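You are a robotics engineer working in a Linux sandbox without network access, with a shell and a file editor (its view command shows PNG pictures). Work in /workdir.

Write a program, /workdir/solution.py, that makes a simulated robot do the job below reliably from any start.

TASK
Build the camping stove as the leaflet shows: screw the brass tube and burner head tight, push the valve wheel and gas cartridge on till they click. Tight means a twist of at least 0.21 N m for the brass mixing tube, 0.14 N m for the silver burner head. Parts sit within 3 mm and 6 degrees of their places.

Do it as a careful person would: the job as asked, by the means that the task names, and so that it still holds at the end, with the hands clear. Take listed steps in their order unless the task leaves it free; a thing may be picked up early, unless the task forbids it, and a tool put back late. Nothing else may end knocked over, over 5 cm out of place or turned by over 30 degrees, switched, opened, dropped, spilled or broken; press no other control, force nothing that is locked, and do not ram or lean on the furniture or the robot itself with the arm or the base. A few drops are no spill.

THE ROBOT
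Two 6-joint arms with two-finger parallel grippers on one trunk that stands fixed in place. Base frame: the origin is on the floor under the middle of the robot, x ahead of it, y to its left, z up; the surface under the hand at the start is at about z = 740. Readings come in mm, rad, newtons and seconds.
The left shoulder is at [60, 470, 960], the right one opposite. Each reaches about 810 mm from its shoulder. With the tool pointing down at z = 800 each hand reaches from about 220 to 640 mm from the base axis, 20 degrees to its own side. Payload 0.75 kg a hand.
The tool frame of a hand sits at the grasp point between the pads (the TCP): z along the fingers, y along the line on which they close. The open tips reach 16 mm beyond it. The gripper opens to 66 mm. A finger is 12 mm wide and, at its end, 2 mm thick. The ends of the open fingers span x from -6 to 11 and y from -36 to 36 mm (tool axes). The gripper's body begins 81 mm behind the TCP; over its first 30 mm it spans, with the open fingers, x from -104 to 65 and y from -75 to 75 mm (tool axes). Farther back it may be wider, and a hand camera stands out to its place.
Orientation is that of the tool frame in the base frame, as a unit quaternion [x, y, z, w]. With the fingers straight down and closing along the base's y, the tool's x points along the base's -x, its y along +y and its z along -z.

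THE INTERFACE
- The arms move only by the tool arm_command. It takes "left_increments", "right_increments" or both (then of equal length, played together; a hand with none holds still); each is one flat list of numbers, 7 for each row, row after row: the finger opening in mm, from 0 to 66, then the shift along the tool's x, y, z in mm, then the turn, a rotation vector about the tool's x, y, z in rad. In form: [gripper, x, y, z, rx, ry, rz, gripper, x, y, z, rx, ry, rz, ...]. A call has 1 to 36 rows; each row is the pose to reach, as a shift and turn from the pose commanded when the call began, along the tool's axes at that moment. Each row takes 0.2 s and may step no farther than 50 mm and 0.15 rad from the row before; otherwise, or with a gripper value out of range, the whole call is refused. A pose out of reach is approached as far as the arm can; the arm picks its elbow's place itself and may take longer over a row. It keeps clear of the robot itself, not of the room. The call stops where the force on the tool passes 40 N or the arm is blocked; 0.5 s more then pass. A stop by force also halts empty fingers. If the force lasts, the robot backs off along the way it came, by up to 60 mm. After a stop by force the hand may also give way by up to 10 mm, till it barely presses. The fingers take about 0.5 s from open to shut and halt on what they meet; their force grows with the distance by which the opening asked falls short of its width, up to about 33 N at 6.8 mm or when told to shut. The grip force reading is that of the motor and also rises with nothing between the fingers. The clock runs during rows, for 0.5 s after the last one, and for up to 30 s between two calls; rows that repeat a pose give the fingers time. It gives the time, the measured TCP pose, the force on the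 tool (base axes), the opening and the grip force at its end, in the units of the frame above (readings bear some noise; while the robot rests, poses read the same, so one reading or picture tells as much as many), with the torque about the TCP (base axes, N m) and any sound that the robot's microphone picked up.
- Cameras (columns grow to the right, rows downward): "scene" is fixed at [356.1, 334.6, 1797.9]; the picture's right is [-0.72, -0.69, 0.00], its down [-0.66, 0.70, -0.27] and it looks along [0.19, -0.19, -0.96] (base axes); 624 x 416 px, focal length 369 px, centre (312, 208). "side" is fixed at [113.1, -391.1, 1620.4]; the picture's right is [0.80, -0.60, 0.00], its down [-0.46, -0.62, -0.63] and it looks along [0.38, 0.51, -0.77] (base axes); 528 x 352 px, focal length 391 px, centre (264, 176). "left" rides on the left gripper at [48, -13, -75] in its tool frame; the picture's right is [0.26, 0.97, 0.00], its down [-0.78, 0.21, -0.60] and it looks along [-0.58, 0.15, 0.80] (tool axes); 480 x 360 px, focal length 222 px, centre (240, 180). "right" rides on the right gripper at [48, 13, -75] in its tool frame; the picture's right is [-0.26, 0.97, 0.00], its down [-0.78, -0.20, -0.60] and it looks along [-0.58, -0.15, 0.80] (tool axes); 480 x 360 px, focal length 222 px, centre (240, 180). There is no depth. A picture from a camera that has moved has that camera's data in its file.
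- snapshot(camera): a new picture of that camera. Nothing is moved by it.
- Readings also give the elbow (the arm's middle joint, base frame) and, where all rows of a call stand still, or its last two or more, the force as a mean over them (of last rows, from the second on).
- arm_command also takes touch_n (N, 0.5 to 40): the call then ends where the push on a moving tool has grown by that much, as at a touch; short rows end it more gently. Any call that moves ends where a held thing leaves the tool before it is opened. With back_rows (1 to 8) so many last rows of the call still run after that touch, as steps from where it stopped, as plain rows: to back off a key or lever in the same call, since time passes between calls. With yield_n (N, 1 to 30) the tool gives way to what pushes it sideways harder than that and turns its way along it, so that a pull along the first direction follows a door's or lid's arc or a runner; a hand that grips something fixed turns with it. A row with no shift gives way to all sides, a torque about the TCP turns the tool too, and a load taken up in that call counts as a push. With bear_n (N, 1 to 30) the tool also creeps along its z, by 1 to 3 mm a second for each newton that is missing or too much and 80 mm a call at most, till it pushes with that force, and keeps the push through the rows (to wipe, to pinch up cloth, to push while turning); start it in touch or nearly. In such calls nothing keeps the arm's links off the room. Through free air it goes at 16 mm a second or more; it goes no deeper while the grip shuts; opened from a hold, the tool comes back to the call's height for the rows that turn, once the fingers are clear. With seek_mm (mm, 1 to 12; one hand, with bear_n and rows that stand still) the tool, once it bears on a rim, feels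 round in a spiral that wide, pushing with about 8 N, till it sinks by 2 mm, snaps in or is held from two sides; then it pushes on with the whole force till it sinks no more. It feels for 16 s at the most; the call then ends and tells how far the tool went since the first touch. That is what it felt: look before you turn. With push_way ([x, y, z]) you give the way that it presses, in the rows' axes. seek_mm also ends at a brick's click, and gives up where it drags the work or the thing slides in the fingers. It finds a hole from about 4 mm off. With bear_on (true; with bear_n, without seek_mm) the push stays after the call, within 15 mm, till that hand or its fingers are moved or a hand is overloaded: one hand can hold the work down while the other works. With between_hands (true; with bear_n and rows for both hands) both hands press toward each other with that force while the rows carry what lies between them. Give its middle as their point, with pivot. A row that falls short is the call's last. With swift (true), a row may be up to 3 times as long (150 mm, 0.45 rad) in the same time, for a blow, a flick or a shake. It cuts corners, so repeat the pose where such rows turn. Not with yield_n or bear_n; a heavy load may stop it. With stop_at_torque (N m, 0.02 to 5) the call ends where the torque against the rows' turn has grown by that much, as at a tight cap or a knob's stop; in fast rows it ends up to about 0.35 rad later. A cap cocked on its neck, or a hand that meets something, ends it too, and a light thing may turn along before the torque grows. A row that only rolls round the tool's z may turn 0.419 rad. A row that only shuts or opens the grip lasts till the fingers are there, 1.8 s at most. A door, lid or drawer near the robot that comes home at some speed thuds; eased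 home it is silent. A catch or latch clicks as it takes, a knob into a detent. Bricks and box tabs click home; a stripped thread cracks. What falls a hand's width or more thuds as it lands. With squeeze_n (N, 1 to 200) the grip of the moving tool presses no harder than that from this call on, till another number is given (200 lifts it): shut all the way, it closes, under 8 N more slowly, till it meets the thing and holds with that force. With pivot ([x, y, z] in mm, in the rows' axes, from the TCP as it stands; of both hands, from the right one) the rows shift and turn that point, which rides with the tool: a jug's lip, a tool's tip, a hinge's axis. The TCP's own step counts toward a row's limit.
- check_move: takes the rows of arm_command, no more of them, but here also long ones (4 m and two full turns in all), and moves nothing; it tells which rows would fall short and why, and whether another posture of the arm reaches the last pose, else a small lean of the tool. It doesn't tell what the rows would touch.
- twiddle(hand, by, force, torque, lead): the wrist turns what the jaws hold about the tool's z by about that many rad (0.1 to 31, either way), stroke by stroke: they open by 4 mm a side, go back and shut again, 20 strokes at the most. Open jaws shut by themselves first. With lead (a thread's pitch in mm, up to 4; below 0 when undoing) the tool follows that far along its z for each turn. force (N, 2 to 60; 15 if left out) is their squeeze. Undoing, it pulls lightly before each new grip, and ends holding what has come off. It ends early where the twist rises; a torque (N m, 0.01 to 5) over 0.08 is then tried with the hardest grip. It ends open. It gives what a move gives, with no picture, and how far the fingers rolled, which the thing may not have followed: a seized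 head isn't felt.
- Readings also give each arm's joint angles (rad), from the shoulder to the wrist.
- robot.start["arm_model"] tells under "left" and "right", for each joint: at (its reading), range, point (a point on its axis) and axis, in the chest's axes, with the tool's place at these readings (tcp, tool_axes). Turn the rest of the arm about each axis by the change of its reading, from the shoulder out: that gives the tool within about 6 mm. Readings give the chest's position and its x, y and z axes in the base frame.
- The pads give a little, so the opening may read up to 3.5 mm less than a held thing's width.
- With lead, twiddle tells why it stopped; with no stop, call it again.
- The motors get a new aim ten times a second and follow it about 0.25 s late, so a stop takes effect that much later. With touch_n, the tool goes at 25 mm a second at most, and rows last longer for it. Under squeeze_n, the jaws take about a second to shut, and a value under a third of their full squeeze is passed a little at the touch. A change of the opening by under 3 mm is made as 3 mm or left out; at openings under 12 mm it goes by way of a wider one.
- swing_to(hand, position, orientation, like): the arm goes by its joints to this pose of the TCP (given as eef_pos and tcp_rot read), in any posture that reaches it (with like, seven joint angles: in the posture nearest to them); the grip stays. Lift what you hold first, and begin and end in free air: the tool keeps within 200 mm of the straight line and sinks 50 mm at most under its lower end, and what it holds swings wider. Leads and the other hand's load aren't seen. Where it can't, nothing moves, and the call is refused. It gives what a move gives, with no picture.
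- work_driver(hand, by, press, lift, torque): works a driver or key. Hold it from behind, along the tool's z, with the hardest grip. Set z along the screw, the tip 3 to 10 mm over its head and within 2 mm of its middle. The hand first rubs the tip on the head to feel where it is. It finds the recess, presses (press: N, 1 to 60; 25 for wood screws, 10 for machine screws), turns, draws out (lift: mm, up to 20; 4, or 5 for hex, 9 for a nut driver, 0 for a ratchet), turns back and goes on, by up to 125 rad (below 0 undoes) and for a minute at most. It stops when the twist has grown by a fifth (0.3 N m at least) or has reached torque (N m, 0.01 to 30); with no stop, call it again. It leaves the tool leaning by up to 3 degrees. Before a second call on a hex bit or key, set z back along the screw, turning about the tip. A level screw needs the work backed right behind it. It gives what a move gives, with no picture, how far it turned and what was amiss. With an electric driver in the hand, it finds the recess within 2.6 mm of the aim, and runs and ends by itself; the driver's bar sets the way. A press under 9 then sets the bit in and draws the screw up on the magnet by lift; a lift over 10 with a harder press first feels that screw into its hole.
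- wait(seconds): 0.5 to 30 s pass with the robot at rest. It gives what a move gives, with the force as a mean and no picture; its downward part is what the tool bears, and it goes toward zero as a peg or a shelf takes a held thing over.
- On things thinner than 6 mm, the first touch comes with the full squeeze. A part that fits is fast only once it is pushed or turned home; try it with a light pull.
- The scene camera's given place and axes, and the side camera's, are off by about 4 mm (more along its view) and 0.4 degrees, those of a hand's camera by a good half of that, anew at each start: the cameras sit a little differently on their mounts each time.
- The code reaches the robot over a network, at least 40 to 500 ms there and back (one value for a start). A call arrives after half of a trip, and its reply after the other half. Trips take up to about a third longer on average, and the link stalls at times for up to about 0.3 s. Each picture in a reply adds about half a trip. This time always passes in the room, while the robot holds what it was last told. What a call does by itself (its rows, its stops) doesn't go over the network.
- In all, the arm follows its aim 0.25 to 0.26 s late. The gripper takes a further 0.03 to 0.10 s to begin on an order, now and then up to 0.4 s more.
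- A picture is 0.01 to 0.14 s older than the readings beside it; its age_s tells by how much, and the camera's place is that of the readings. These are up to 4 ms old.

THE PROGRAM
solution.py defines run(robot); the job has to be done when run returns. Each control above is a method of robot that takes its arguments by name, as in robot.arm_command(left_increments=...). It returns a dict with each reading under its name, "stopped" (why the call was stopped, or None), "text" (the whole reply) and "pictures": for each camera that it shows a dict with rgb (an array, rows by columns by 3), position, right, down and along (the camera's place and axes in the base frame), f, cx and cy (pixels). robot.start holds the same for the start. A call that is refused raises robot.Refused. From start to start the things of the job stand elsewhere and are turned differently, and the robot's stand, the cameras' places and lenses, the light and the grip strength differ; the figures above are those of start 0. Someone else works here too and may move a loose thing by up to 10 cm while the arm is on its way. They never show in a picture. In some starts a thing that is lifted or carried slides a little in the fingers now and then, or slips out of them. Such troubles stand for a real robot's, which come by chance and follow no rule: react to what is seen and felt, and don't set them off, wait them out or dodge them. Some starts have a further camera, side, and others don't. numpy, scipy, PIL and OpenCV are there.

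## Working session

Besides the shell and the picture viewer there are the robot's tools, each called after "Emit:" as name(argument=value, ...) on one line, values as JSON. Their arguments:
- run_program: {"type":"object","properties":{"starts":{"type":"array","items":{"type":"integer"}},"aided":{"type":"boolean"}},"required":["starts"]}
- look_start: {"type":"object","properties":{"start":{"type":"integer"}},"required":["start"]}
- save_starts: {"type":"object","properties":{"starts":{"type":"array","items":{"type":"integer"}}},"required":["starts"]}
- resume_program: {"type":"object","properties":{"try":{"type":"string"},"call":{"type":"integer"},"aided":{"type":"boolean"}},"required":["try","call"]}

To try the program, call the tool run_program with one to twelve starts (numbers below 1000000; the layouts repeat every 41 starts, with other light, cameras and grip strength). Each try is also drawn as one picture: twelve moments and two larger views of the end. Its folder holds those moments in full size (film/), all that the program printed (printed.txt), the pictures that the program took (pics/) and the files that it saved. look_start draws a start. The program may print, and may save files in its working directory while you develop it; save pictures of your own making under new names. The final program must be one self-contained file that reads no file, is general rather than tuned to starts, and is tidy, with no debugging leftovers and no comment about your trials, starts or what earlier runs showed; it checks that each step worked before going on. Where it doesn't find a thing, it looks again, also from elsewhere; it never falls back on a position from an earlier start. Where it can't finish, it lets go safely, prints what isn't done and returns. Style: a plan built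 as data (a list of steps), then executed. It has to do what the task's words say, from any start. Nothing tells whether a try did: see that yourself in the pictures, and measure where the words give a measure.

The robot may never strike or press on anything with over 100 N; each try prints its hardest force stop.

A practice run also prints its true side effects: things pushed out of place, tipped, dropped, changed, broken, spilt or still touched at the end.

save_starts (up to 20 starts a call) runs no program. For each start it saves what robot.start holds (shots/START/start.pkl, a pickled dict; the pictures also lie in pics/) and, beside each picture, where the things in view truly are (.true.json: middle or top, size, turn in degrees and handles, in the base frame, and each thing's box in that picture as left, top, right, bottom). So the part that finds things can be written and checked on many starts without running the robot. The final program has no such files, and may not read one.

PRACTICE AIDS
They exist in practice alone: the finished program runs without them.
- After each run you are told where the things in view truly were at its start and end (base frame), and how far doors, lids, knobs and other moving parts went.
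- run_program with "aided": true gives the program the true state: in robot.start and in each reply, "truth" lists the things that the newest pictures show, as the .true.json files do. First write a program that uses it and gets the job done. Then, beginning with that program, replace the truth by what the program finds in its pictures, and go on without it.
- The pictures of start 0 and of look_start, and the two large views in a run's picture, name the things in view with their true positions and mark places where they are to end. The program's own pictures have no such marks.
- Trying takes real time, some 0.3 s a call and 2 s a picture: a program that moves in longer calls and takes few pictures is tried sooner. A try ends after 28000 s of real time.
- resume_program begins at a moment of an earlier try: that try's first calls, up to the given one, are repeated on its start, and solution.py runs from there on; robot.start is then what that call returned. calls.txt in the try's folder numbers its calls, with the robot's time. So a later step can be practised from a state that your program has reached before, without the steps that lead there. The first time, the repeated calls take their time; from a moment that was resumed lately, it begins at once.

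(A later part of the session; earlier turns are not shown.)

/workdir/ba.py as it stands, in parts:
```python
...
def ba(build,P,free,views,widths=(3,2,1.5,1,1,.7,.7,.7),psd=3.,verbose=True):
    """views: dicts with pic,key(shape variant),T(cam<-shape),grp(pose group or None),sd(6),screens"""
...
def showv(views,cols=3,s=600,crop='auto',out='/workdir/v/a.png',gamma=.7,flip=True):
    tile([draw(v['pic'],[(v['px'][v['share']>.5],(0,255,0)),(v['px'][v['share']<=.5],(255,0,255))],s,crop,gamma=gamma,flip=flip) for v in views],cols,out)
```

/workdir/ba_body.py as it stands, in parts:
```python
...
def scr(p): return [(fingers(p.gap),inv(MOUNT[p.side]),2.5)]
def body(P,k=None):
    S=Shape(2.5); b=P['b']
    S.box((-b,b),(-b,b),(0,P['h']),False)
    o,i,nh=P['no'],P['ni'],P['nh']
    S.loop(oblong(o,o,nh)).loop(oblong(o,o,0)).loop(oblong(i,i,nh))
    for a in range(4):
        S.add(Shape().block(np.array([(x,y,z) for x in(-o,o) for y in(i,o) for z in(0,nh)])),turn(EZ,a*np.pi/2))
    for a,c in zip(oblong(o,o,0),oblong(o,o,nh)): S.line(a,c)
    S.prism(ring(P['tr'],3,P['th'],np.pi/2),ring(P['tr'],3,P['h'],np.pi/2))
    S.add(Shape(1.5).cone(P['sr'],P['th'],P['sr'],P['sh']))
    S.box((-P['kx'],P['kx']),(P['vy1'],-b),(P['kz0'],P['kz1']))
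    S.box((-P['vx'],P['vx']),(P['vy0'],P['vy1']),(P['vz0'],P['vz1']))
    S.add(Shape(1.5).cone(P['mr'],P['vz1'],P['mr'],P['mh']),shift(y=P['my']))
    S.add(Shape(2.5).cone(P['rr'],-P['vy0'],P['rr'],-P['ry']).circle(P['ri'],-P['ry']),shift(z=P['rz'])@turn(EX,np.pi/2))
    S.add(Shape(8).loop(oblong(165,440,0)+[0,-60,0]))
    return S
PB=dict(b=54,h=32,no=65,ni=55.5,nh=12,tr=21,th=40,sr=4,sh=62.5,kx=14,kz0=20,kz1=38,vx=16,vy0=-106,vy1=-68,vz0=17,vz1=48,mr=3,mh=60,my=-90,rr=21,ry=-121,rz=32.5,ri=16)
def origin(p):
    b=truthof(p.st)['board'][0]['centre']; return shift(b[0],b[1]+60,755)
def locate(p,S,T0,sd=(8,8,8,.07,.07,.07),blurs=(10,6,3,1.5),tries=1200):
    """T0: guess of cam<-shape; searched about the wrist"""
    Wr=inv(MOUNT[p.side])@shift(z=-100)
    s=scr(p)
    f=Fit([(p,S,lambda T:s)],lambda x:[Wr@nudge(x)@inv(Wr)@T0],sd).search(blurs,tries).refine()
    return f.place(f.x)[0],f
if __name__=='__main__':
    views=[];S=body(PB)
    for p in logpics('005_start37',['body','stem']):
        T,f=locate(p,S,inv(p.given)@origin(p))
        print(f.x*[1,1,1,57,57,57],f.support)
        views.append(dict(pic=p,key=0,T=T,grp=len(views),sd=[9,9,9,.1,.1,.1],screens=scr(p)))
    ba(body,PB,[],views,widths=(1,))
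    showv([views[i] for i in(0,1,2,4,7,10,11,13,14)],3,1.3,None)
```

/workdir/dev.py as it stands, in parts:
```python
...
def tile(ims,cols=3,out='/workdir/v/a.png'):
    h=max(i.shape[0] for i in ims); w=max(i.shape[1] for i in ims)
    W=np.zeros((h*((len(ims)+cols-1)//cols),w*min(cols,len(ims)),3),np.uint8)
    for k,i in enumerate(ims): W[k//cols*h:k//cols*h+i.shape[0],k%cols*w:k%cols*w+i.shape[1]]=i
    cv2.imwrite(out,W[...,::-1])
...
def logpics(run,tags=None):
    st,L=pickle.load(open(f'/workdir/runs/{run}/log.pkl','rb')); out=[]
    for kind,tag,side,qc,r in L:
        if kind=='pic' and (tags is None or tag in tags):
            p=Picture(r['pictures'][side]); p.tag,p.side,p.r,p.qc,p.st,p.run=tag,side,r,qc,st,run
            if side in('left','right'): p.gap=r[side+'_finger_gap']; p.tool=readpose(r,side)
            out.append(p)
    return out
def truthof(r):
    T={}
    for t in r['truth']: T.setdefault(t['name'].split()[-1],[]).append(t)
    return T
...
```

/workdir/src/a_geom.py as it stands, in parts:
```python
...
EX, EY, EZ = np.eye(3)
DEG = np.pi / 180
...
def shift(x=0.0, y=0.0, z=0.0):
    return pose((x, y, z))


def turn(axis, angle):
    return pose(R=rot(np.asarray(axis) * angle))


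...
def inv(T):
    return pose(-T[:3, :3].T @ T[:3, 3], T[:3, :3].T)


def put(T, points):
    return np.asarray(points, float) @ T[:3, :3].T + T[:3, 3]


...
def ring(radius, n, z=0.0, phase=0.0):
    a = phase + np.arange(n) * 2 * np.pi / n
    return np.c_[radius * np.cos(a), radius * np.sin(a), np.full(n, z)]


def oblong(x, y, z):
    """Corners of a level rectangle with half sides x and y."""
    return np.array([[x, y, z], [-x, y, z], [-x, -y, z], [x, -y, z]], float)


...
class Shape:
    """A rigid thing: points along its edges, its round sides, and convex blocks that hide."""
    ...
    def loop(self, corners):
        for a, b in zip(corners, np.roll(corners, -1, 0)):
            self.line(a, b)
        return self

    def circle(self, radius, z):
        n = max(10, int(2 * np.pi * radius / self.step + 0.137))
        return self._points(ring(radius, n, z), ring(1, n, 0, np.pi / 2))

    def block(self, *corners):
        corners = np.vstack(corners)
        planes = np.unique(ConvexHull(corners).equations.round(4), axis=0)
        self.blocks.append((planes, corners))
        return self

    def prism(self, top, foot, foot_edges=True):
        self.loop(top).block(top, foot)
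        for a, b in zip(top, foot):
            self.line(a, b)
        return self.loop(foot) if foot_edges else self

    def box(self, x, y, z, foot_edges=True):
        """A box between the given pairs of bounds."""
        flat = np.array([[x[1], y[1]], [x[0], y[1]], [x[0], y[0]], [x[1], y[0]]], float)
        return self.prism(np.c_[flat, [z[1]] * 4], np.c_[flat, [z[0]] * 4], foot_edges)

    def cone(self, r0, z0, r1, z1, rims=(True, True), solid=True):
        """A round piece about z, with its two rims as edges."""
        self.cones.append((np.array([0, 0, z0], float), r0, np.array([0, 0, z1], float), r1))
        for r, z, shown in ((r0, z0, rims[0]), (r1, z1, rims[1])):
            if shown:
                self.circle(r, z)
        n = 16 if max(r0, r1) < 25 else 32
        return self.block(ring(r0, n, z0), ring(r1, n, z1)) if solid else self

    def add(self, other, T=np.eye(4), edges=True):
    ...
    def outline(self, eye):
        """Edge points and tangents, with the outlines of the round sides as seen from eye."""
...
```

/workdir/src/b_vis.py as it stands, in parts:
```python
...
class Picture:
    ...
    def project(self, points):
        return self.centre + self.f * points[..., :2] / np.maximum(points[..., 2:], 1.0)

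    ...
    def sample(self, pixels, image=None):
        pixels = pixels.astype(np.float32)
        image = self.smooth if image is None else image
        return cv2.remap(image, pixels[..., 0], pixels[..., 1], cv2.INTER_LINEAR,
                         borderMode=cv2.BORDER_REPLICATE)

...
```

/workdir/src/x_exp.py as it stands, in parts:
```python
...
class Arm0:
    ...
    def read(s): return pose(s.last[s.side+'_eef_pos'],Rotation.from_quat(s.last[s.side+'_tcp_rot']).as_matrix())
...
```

View /workdir/v/a.png

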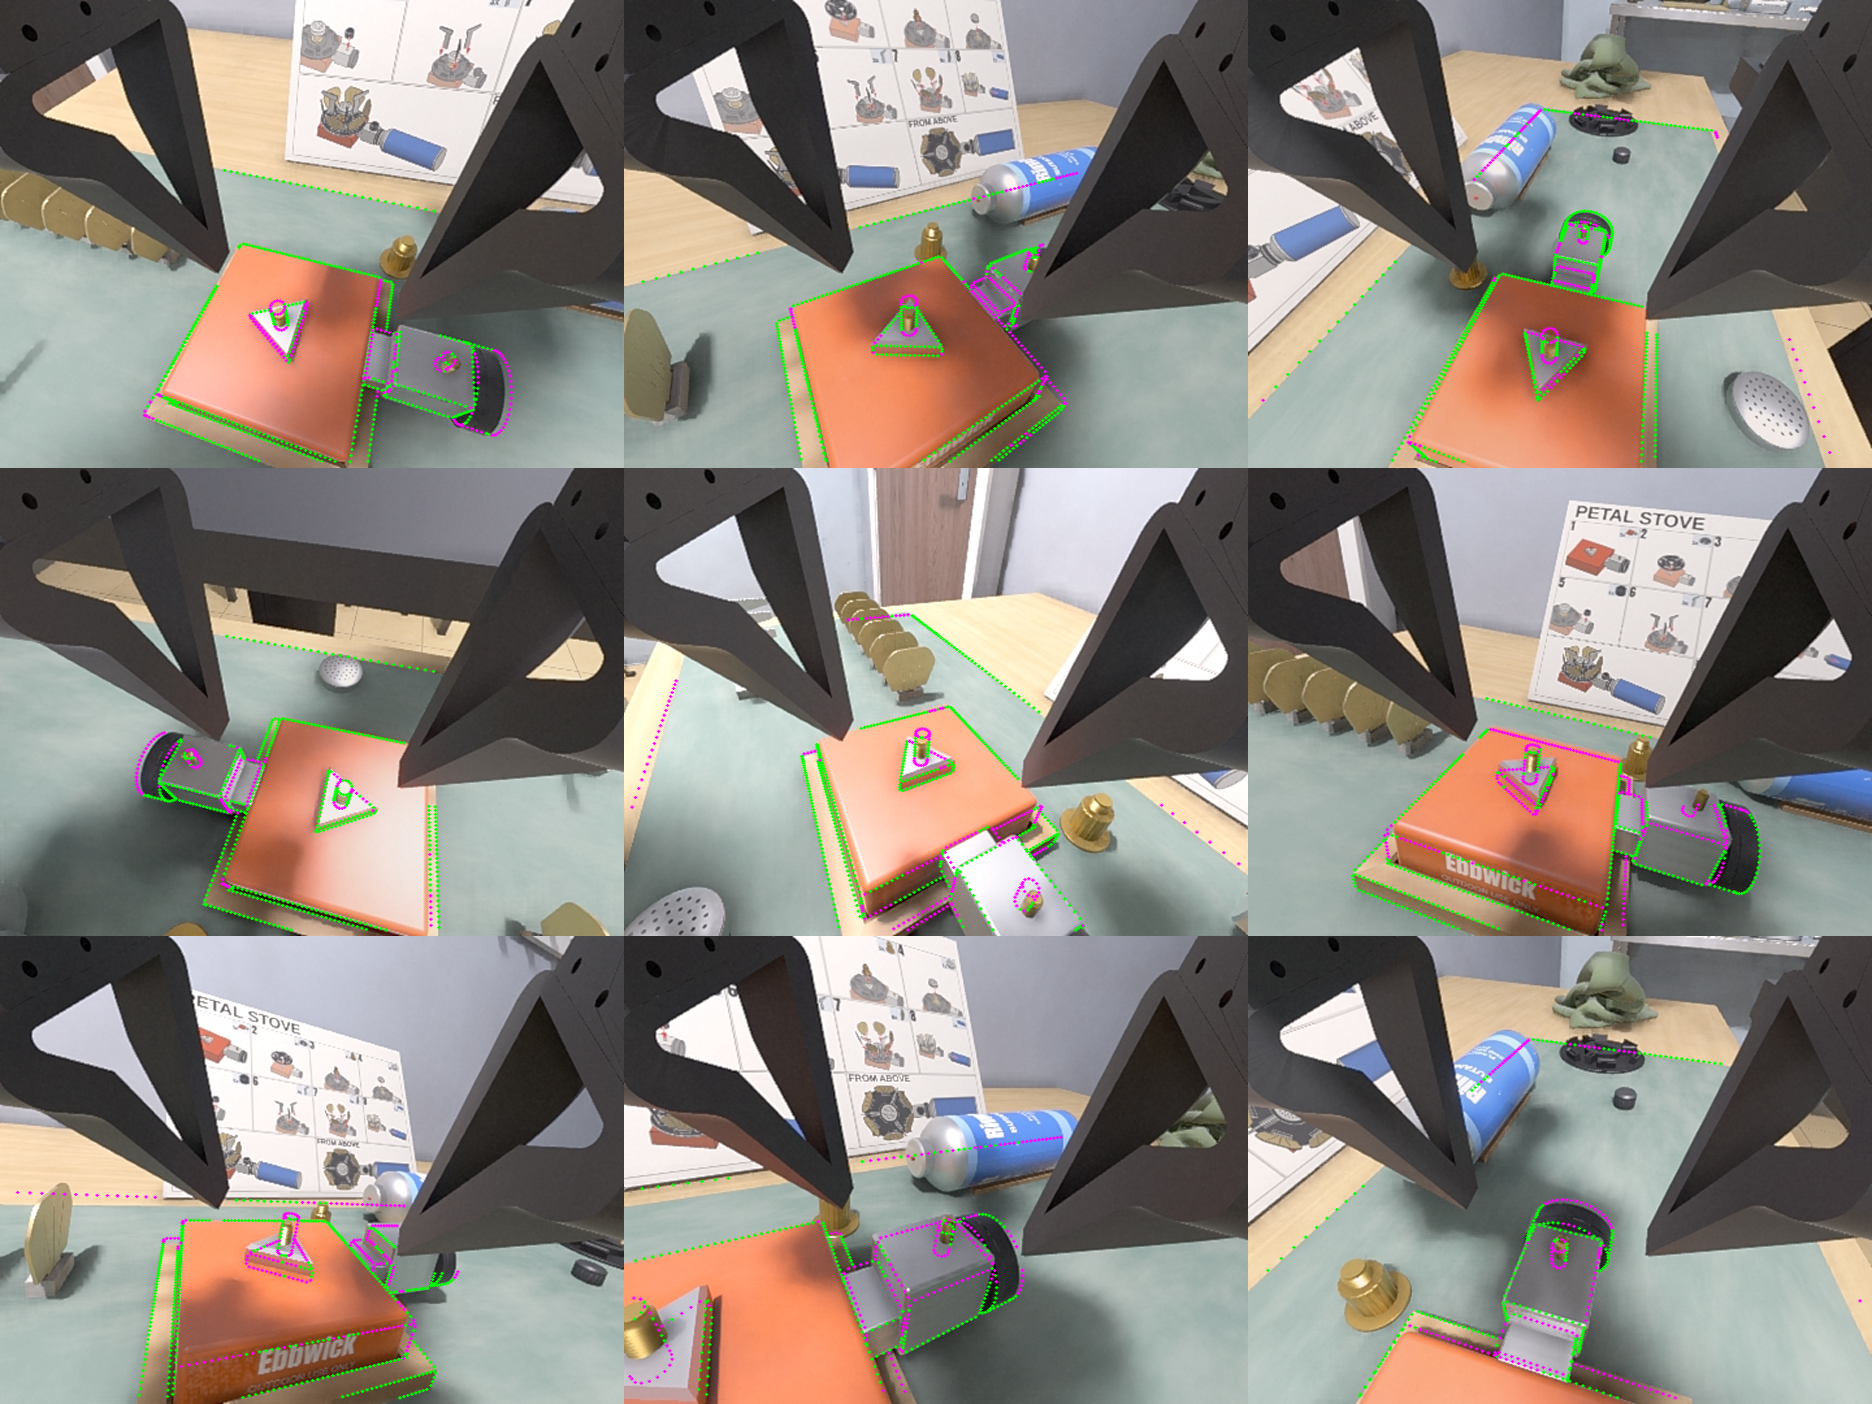

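```bash
cd /workdir; python3 - <<'E'
s=open('src/a_geom.py').read()
s=s.replace('''    def cone(self, r0,''','''    def rounded_box(self, x, y, z, r):
        """A box with rounded edges, which show only where they are its outline."""
        low, high = np.array([x, y, z], float).T + [[r], [-r]]
        inner = np.array([[a, b, c] for a in (low[0], high[0]) for b in (low[1], high[1]) for c in (low[2], high[2])])
        for i, j in [(i, i + k) for k in (1, 2, 4) for i in range(8) if not i & k]:
            self.cones.append((inner[i], r, inner[j], r))
        return self.block(*[inner + r * np.sign(inner - inner.mean(0)) * d for d in np.eye(3)])

    def cone(self, r0,''')
open('src/a_geom.py','w').write(s)
s=open('ba_body.py').read()
s=s.replace("S.box((-b,b),(-b,b),(0,P['h']),False)","S.rounded_box((-b,b),(-b,b),(0,P['h']),P['br'])")
s=s.replace("S.box((-P['kx'],P['kx']),(P['vy1'],-b),(P['kz0'],P['kz1']))","S.rounded_box((-P['kx'],P['kx']),(P['vy1']-3,-b+3),(P['kz0'],P['kz1']),1.2)")
s=s.replace("S.box((-P['vx'],P['vx']),(P['vy0'],P['vy1']),(P['vz0'],P['vz1']))","S.rounded_box((-P['vx'],P['vx']),(P['vy0'],P['vy1']),(P['vz0'],P['vz1']),1.2)")
s=s.replace("PB=dict(b=54,h=32,no=65,ni=55.5,nh=12,tr=21,th=40,sr=4,sh=62.5,kx=14,kz0=20,kz1=38,vx=16,vy0=-106,vy1=-68,vz0=17,vz1=48,mr=3,mh=60,my=-90,rr=21,ry=-121,rz=32.5,ri=16)","PB=dict(b=54,br=2.5,h=33,no=65,ni=55,nh=12,tr=20,th=40,sr=3.5,sh=55,kx=13,kz0=18,kz1=32,vx=16,vy0=-107,vy1=-68,vz0=16,vz1=48,mr=3,mh=60,my=-92,rr=21,ry=-121,rz=32.5,ri=16)")
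s=s.split("if __name__")[0]+'''if __name__=='__main__':
  P=PB
  pics=logpics('005_start37',['body','stem'])+logpics('005_start18',['body','stem'])
  for it in range(3):
    views=[];S=body(P)
    for p in pics:
        T,f=locate(p,S,inv(p.given)@origin(p))
        views.append(dict(pic=p,key=0,T=T,grp=len(views),sd=[9,9,9,.1,.1,.1],screens=scr(p)))
    P,_=ba(body,P,[k for k in P if k not in('b','ri')],views,widths=(4,3,2,1.5,1,1,.7)[it:])
  print({k:round(float(v),2) for k,v in P.items()})
  showv([views[i] for i in(0,7,10,11,13,14)],3,1.3,None)
'''
open('ba_body.py','w').write(s)
E
time python3 ba_body.py
```

```text
br=3.84(+-0.2), h=38.38, no=66.73, ni=56.53, nh=12.41, tr=19.27, th=49.11, sr=3.66, sh=62.63(+-0.2), kx=13.72, kz0=17.45(+-0.3), kz1=37.04(+-0.2), vx=16.84, vy0=-107.73, vy1=-67.43, vz0=15.55(+-0.2), vz1=52.34, mr=2.90, mh=62.39(+-0.2), my=-94.08, rr=22.24, ry=-120.85, rz=33.21
sup [0.78 0.73 0.73 0.75 0.81 0.81 0.8  0.77 0.72 0.75 0.79 0.82 0.71 0.69 0.66 0.71 0.82 0.76 0.74 0.76 0.82 0.8  0.8  0.79 0.75 0.76 0.79 0.81 0.73 0.71 0.69 0.71] rms 0.32
br=3.82(+-0.2), h=38.44, no=66.73, ni=56.53, nh=12.47, tr=19.26, th=49.19, sr=3.67, sh=62.76(+-0.2), kx=13.72, kz0=17.53(+-0.3), kz1=37.12(+-0.2), vx=16.83, vy0=-107.74, vy1=-67.42, vz0=15.60(+-0.2), vz1=52.43, mr=2.90, mh=62.50(+-0.2), my=-94.08, rr=22.24, ry=-120.85, rz=33.28
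sup [0.78 0.73 0.73 0.75 0.81 0.81 0.79 0.77 0.72 0.75 0.79 0.81 0.71 0.69 0.7  0.71 0.82 0.75 0.74 0.76 0.82 0.8  0.8  0.78 0.75 0.76 0.79 0.81 0.73 0.71 0.69 0.72] rms 0.32
br=3.85(+-0.2), h=38.44, no=66.73, ni=56.53, nh=12.45, tr=19.26, th=49.18, sr=3.67, sh=62.74(+-0.2), kx=13.71, kz0=17.51(+-0.3), kz1=37.13(+-0.2), vx=16.83, vy0=-107.73, vy1=-67.42, vz0=15.60(+-0.2), vz1=52.40, mr=2.91, mh=62.50(+-0.2), my=-94.08, rr=22.22, ry=-120.88, rz=33.32(+-0.2)
sup [0.79 0.73 0.73 0.75 0.81 0.81 0.8  0.77 0.72 0.75 0.78 0.81 0.71 0.69 0.43 0.71 0.82 0.76 0.74 0.76 0.81 0.8  0.8  0.79 0.75 0.76 0.79 0.81 0.73 0.71 0.51 0.72] rms 0.33
{'b': 54.0, 'br': 3.85, 'h': 38.44, 'no': 66.73, 'ni': 56.53, 'nh': 12.45, 'tr': 19.26, 'th': 49.18, 'sr': 3.67, 'sh': 62.74, 'kx': 13.71, 'kz0': 17.51, 'kz1': 37.13, 'vx': 16.83, 'vy0': -107.73, 'vy1': -67.42, 'vz0': 15.6, 'vz1': 52.4, 'mr': 2.91, 'mh': 62.5, 'my': -94.08, 'rr': 22.22, 'ry': -120.88, 'rz': 33.32, 'ri': 16.0}
real	1m28.076s
user	1m30.953s
sys	0m1.327s
```

View /workdir/v/a.png

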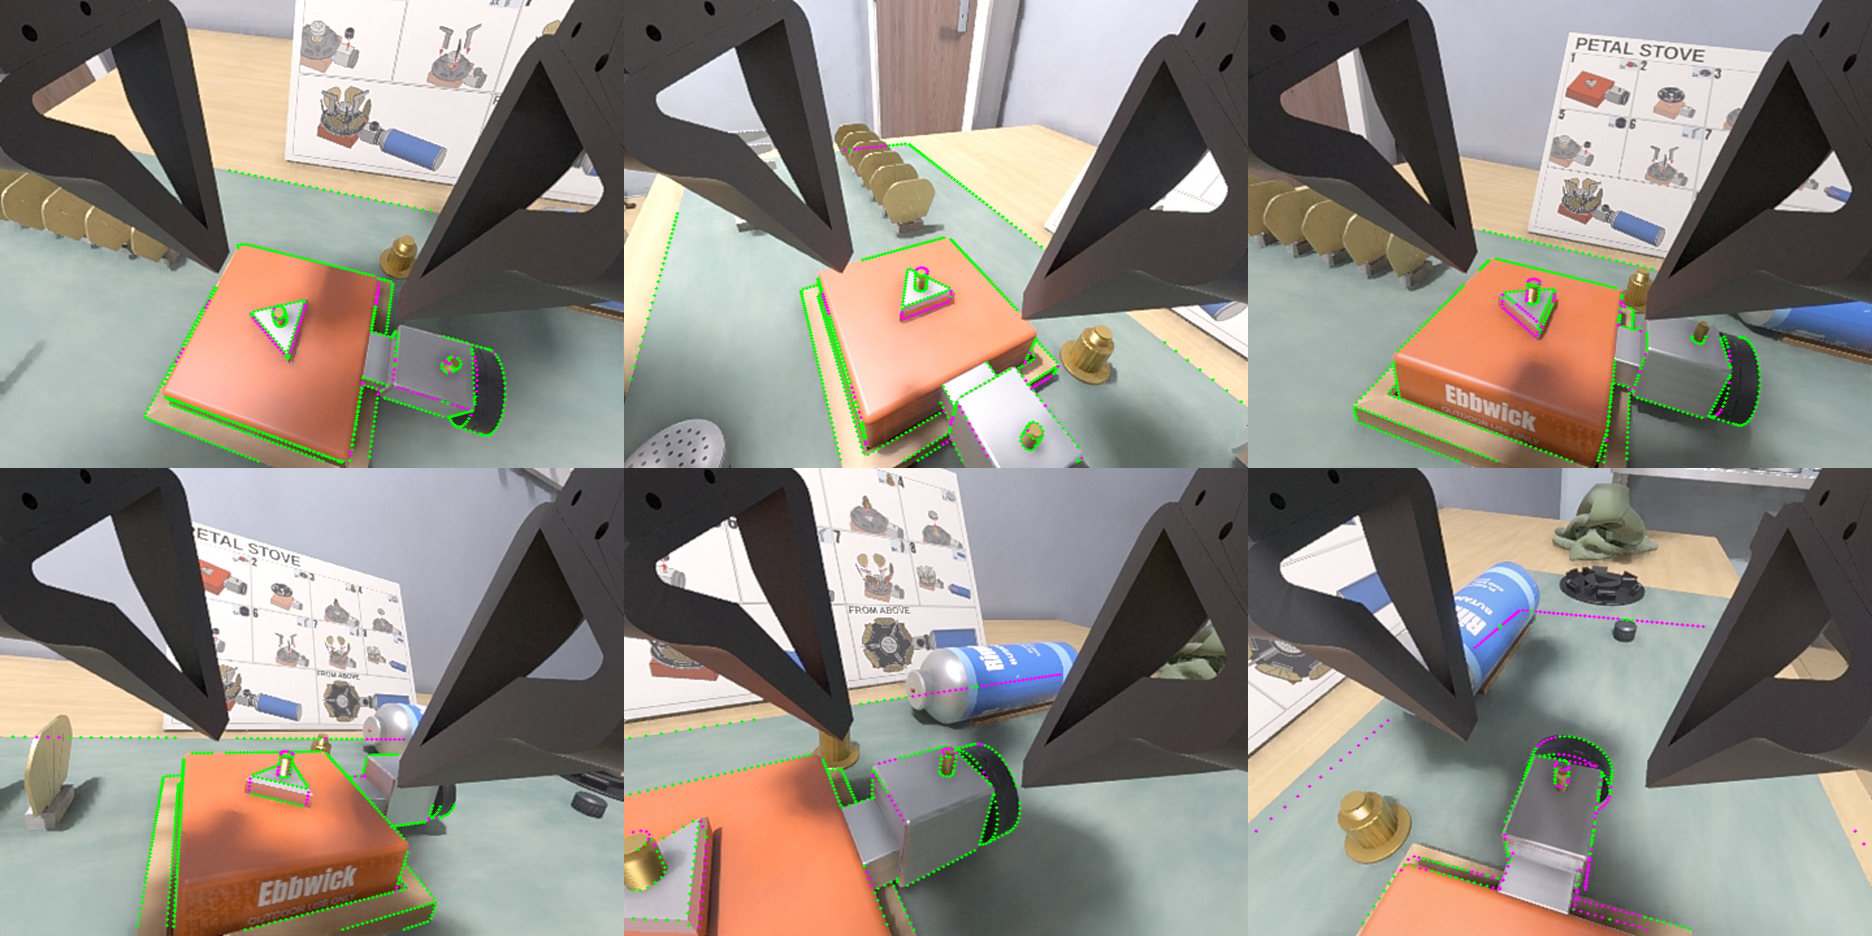

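```bash
cd /workdir; cat > ba_dish.py <<'E'
exec(open('/workdir/ba_body.py').read().split("if __name__")[0])
PB={'b': 54.0, 'br': 3.85, 'h': 38.44, 'no': 66.73, 'ni': 56.53, 'nh': 12.45, 'tr': 19.26, 'th': 49.18, 'sr': 3.67, 'sh': 62.74, 'kx': 13.71, 'kz0': 17.51, 'kz1': 37.13, 'vx': 16.83, 'vy0': -107.73, 'vy1': -67.42, 'vz0': 15.6, 'vz1': 52.4, 'mr': 2.91, 'mh': 62.5, 'my': -94.08, 'rr': 22.22, 'ry': -120.88, 'rz': 33.32, 'ri': 16.0}
def dish(P,k=None):
    # +x is a corner of the triangle
    S=Shape(2.0); t=P['t']
    S.cone(P['R'],0,P['R'],t,solid=True)
    S.cone(P['hr'],t,P['hr'],P['hh'],solid=True)
    S.loop(ring(P['tr'],3,P['hh']))
    def sock(x,y,mx,my,tilt,r,z):
        s=Shape(2.0); T=shift(r,0,z)@turn(EY,tilt)
        top=put(T,oblong(x,y,0)); ax=T[:3,2]; foot=top-np.outer((top[:,2]-t)/ax[2],ax)
        return s.prism(top,foot).loop(put(T,oblong(mx,my,0)))
    a=sock(P['ax'],P['ay'],P['amx'],P['amy'],0,P['ar'],P['az'])
    p=sock(P['px'],P['py'],P['pmx'],P['pmy'],P['pt']*DEG,P['pr'],P['pz'])
    for i in range(3): S.add(a,turn(EZ,i*120*DEG))
    for i in range(6): S.add(p,turn(EZ,(30+i*60)*DEG))
    return S
PD=dict(R=64,t=4,hr=26,hh=10,tr=22,ax=11.5,ay=4.5,amx=9,amy=2.5,ar=37,az=14,px=4,py=12.5,pmx=2,pmy=10,pt=18,pr=54,pz=14.5)
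if __name__=='__main__':
  P=PD
  pics=logpics('005_start37',['dish'])+logpics('005_start18',['dish'])
  for it in range(2):
    views=[];S=dish(P)
    for p in pics:
        d=truthof(p.r)['dish'][0]
        T,f=locate(p,S,inv(p.given)@shift(*d['centre'][:2],755)@turn(EZ,(d['yaw']+180)*DEG))
        views.append(dict(pic=p,key=0,T=T,grp=len(views),sd=[9,9,9,.1,.1,.1],screens=scr(p)))
    P,_=ba(dish,P,[k for k in P if k not in('R',)],views,widths=(3,2,2,1.5,1,1,.7,.7)[it:])
  print({k:round(float(v),2) for k,v in P.items()})
  showv([views[i] for i in(0,1,2,8,13,19)],3,620,gamma=.5)
E
time python3 ba_dish.py
```

```text
t=3.53(+-1.2), hr=27.07, hh=12.01(+-1.2), tr=22.71, ax=10.56, ay=4.88, amx=10.56, amy=2.87, ar=38.28, az=14.56(+-1.2), px=4.38, py=12.45, pmx=2.33, pmy=10.54, pt=17.05(+-0.2), pr=53.45, pz=13.88(+-1.2)
sup [0.73 0.77 0.76 0.77 0.74 0.74 0.7  0.71 0.73 0.73 0.69 0.66 0.76 0.69 0.66 0.69 0.63 0.66 0.66 0.68] rms 0.31
t=3.53(+-1.2), hr=27.07, hh=12.01(+-1.2), tr=22.71, ax=10.56, ay=4.88, amx=10.56, amy=2.87, ar=38.27, az=14.56(+-1.2), px=4.38, py=12.45, pmx=2.33, pmy=10.54, pt=17.04(+-0.2), pr=53.45, pz=13.88(+-1.2)
sup [0.73 0.77 0.76 0.77 0.74 0.74 0.7  0.71 0.73 0.73 0.69 0.66 0.76 0.69 0.66 0.69 0.63 0.66 0.67 0.68] rms 0.31
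{'R': 64.0, 't': 3.53, 'hr': 27.07, 'hh': 12.01, 'tr': 22.71, 'ax': 10.56, 'ay': 4.88, 'amx': 10.56, 'amy': 2.87, 'ar': 38.27, 'az': 14.56, 'px': 4.38, 'py': 12.45, 'pmx': 2.33, 'pmy': 10.54, 'pt': 17.04, 'pr': 53.45, 'pz': 13.88}
real	0m22.321s
user	0m23.943s
sys	0m0.712s
```

View /workdir/v/a.png

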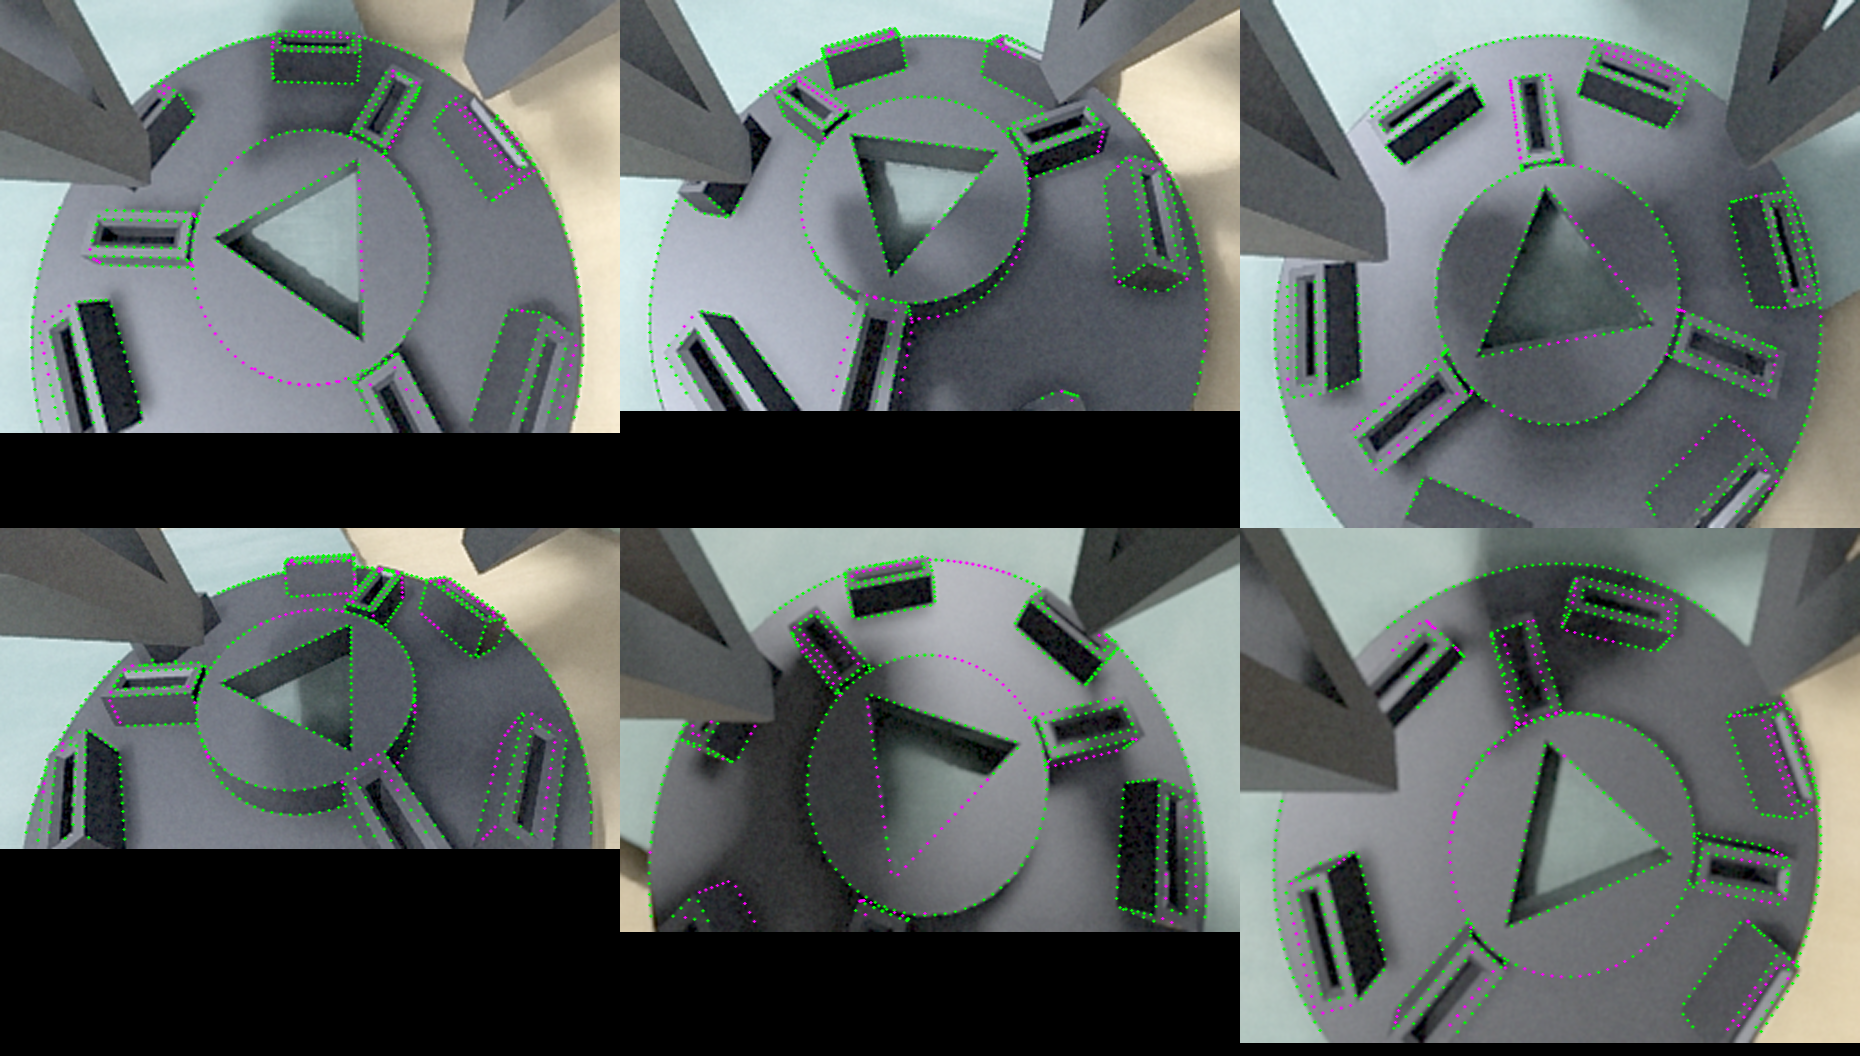

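```bash
cd /workdir; cat > ba_plate.py <<'E'
exec(open('/workdir/ba_dish.py').read().split("if __name__")[0])
PD.update({'R': 64.0, 't': 3.53, 'hr': 27.07, 'hh': 12.01, 'tr': 22.71, 'ax': 11.9, 'ay': 4.88, 'amx': 9.9, 'amy': 2.87, 'ar': 39.6, 'az': 14.56, 'px': 4.38, 'py': 12.45, 'pmx': 2.33, 'pmy': 10.54, 'pt': 17.04, 'pr': 53.45, 'pz': 13.88})
def plate(out,t,pieces):
    S=Shape(2.5); out=np.array(out,float)
    a,b=[np.c_[out[:,0],np.full(len(out),k*t),out[:,1]] for k in(1,-1)]
    S.loop(a).loop(b)
    for p in pieces: S.block(a[p],b[p])
    return S
def petal(P):
    h=[(9,0),(9,P['z1']),(P['x1'],P['z1']),(P['x2'],P['z2']),(P['x3'],P['z3']),(P['x4'],P['z4'])]
    o=h+[(-x,z) for x,z in h[::-1]]
    return plate(o,1,[[0,1,10,11],list(range(2,10))])
def potarm(P):
    w=P['w']; o=[(-w,0),(w,0),(w,P['b1']),(P['a2'],P['b2']),(P['a2'],P['b3']),(P['a3'],P['b3']),(P['a3'],P['b4']),(-w,P['b4'])]
    return plate(o,1.5,[[0,1,2,7],[2,3,4,5,6]])
def racks(P,k=None):
    S=Shape(2.5)
    pe,ar=petal(P),potarm(P)
    hp=Shape().box((-P['hx'],P['hx']),(-P['hy'],P['hy']),(0,P['hz'])); ha=Shape().box((-P['gx'],P['gx']),(-P['gy'],P['gy']),(0,P['gz']))
    for i in range(6):
        T=shift(P['px'],P['py']+40*i,0); S.add(hp,T).add(pe,T@shift(y=P['pdy'])@turn(EX,P['pl']*DEG))
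    for i in range(3):
        T=shift(P['qx'],P['qy']+50*i,0); S.add(ha,T).add(ar,T@shift(y=P['qdy'])@turn(EX,P['ql']*DEG))
    return S.add(body(PB))
PR=dict(z1=10.5,x1=18,x2=29,z2=38,x3=23,z3=52,x4=12,z4=58,w=8,b1=56,a2=35,b2=62,b3=68,a3=-12,b4=57,hx=12.45,hy=4.4,hz=10,gx=11.9,gy=4.9,gz=10,px=50,py=125,pl=2,pdy=0.3,qx=-96,qy=190,ql=2,qdy=.3)
if __name__=='__main__':
  P=PR
  pics=logpics('005_start37',['petal','arm'])+logpics('005_start18',['petal','arm'])
  for it in range(2):
    views=[];S=racks(P)
    for p in pics:
        T,f=locate(p,S,inv(p.given)@origin(p))
        views.append(dict(pic=p,key=0,T=T,grp=len(views),sd=[9,9,9,.1,.1,.1],screens=scr(p)))
    P,_=ba(racks,P,list(P),views,widths=(3,2,2,1.5,1,1,.7,.7)[it:])
  print({k:round(float(v),2) for k,v in P.items()})
  pickle.dump(views,open('v/views.pkl','wb'))
  out=[]
  for vi,y,x0,x1 in((2,124,15,85),(15,124,15,85),(11,189,-125,-50),(24,189,-125,-50)):
    v=views[vi]; zs,xs=np.meshgrid(np.arange(75,-5,-.125),np.arange(x0,x1,.125),indexing='ij')
    X=np.stack([xs,y-1+1.3-zs*.035,zs],-1); im=v['pic'].sample(v['pic'].project(put(v['T'],X)),v['pic'].rgb).copy()
    c=P['px'] if x0>0 else P['qx']
    for x,_,z in (petal(P) if x0>0 else potarm(P)).edges[:,0]: cv2.circle(im,(int((x+c-x0)*8),int((75-z)*8)),1,(255,0,255),-1)
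    out.append(im)
  tile(out,2,'v/b.png')
  showv([views[i] for i in(0,2,5,7,9,11)],3,1.3,None)
E
time python3 ba_plate.py
```

```text
Traceback (most recent call last):
  File "/workdir/ba_plate.py", line 1, in <module>
    exec(open('/workdir/ba_dish.py').read().split("if __name__")[0])
    ~~~~^^^^^^^^^^^^^^^^^^^^^^^^^^^^^^^^^^^^^^^^^^^^^^^^^^^^^^^^^^^^
  File "<string>", line 1
    exec(open('/workdir/ba_body.py').read().split("
                                                  ^
SyntaxError: unterminated string literal (detected at line 1)

real	0m0.038s
user	0m0.033s
sys	0m0.004s
```

View /workdir/v/b.png

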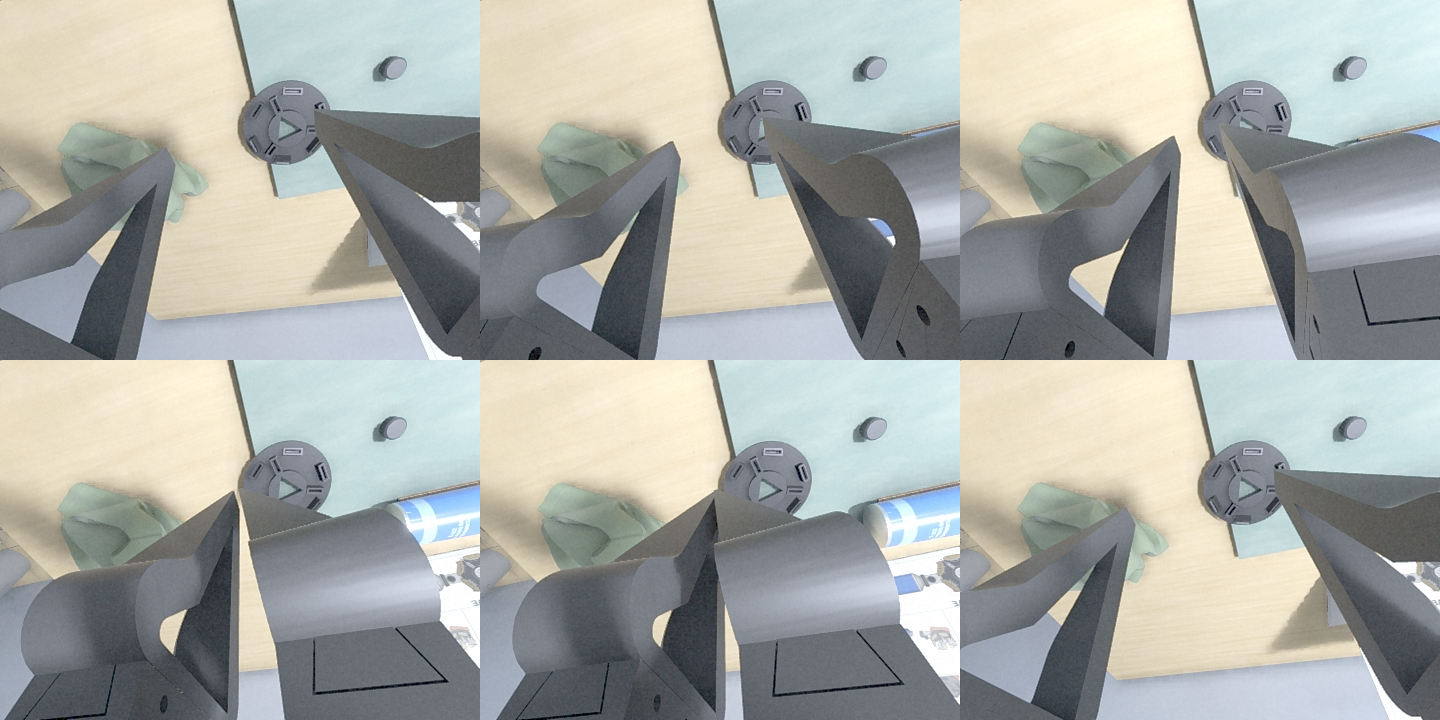

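```bash
cd /workdir; sed -i 's/split("if __name__")/split("\\nif __name__")/' ba_dish.py ba_plate.py; time python3 ba_plate.py
```

```text
z1=12.04, x1=19.93, x2=29.51, z2=39.89, x3=21.96(+-0.2), z3=53.63(+-0.3), x4=14.62(+-0.3), z4=58.16, w=7.93, b1=54.58(+-0.2), a2=33.90, b2=60.59(+-0.2), b3=68.46, a3=-12.89, b4=54.73(+-0.2), hx=14.56, hy=4.33, hz=10.46, gx=13.67, gy=4.97, gz=11.37, px=50.01, py=123.15, pl=2.13, pdy=2.00, qx=-94.97, qy=188.23, ql=2.38, qdy=2.06
sup [0.73 0.76 0.78 0.73 0.72 0.73 0.74 0.73 0.69 0.66 0.74 0.74 0.71 0.76 0.77 0.83 0.73 0.73 0.75 0.73 0.75 0.69 0.69 0.76 0.74 0.74] rms 0.32
z1=12.04, x1=19.93, x2=29.51, z2=39.90, x3=21.94(+-0.2), z3=53.65(+-0.3), x4=14.65(+-0.3), z4=58.16, w=7.93, b1=54.58(+-0.2), a2=33.89, b2=60.58(+-0.2), b3=68.46, a3=-12.89, b4=54.71(+-0.2), hx=14.56, hy=4.33, hz=10.46, gx=13.67, gy=4.96, gz=11.37, px=50.01, py=123.15, pl=2.13, pdy=2.00, qx=-94.97, qy=188.22, ql=2.38, qdy=2.06
sup [0.73 0.76 0.78 0.73 0.72 0.73 0.75 0.73 0.69 0.66 0.74 0.74 0.72 0.76 0.76 0.83 0.73 0.73 0.75 0.73 0.74 0.69 0.69 0.76 0.75 0.74] rms 0.32
{'z1': 12.04, 'x1': 19.93, 'x2': 29.51, 'z2': 39.9, 'x3': 21.94, 'z3': 53.65, 'x4': 14.65, 'z4': 58.16, 'w': 7.93, 'b1': 54.58, 'a2': 33.89, 'b2': 60.58, 'b3': 68.46, 'a3': -12.89, 'b4': 54.71, 'hx': 14.56, 'hy': 4.33, 'hz': 10.46, 'gx': 13.67, 'gy': 4.96, 'gz': 11.37, 'px': 50.01, 'py': 123.15, 'pl': 2.13, 'pdy': 2.0, 'qx': -94.97, 'qy': 188.22, 'ql': 2.38, 'qdy': 2.06}
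real	1m16.704s
user	1m18.752s
sys	0m1.668s
```

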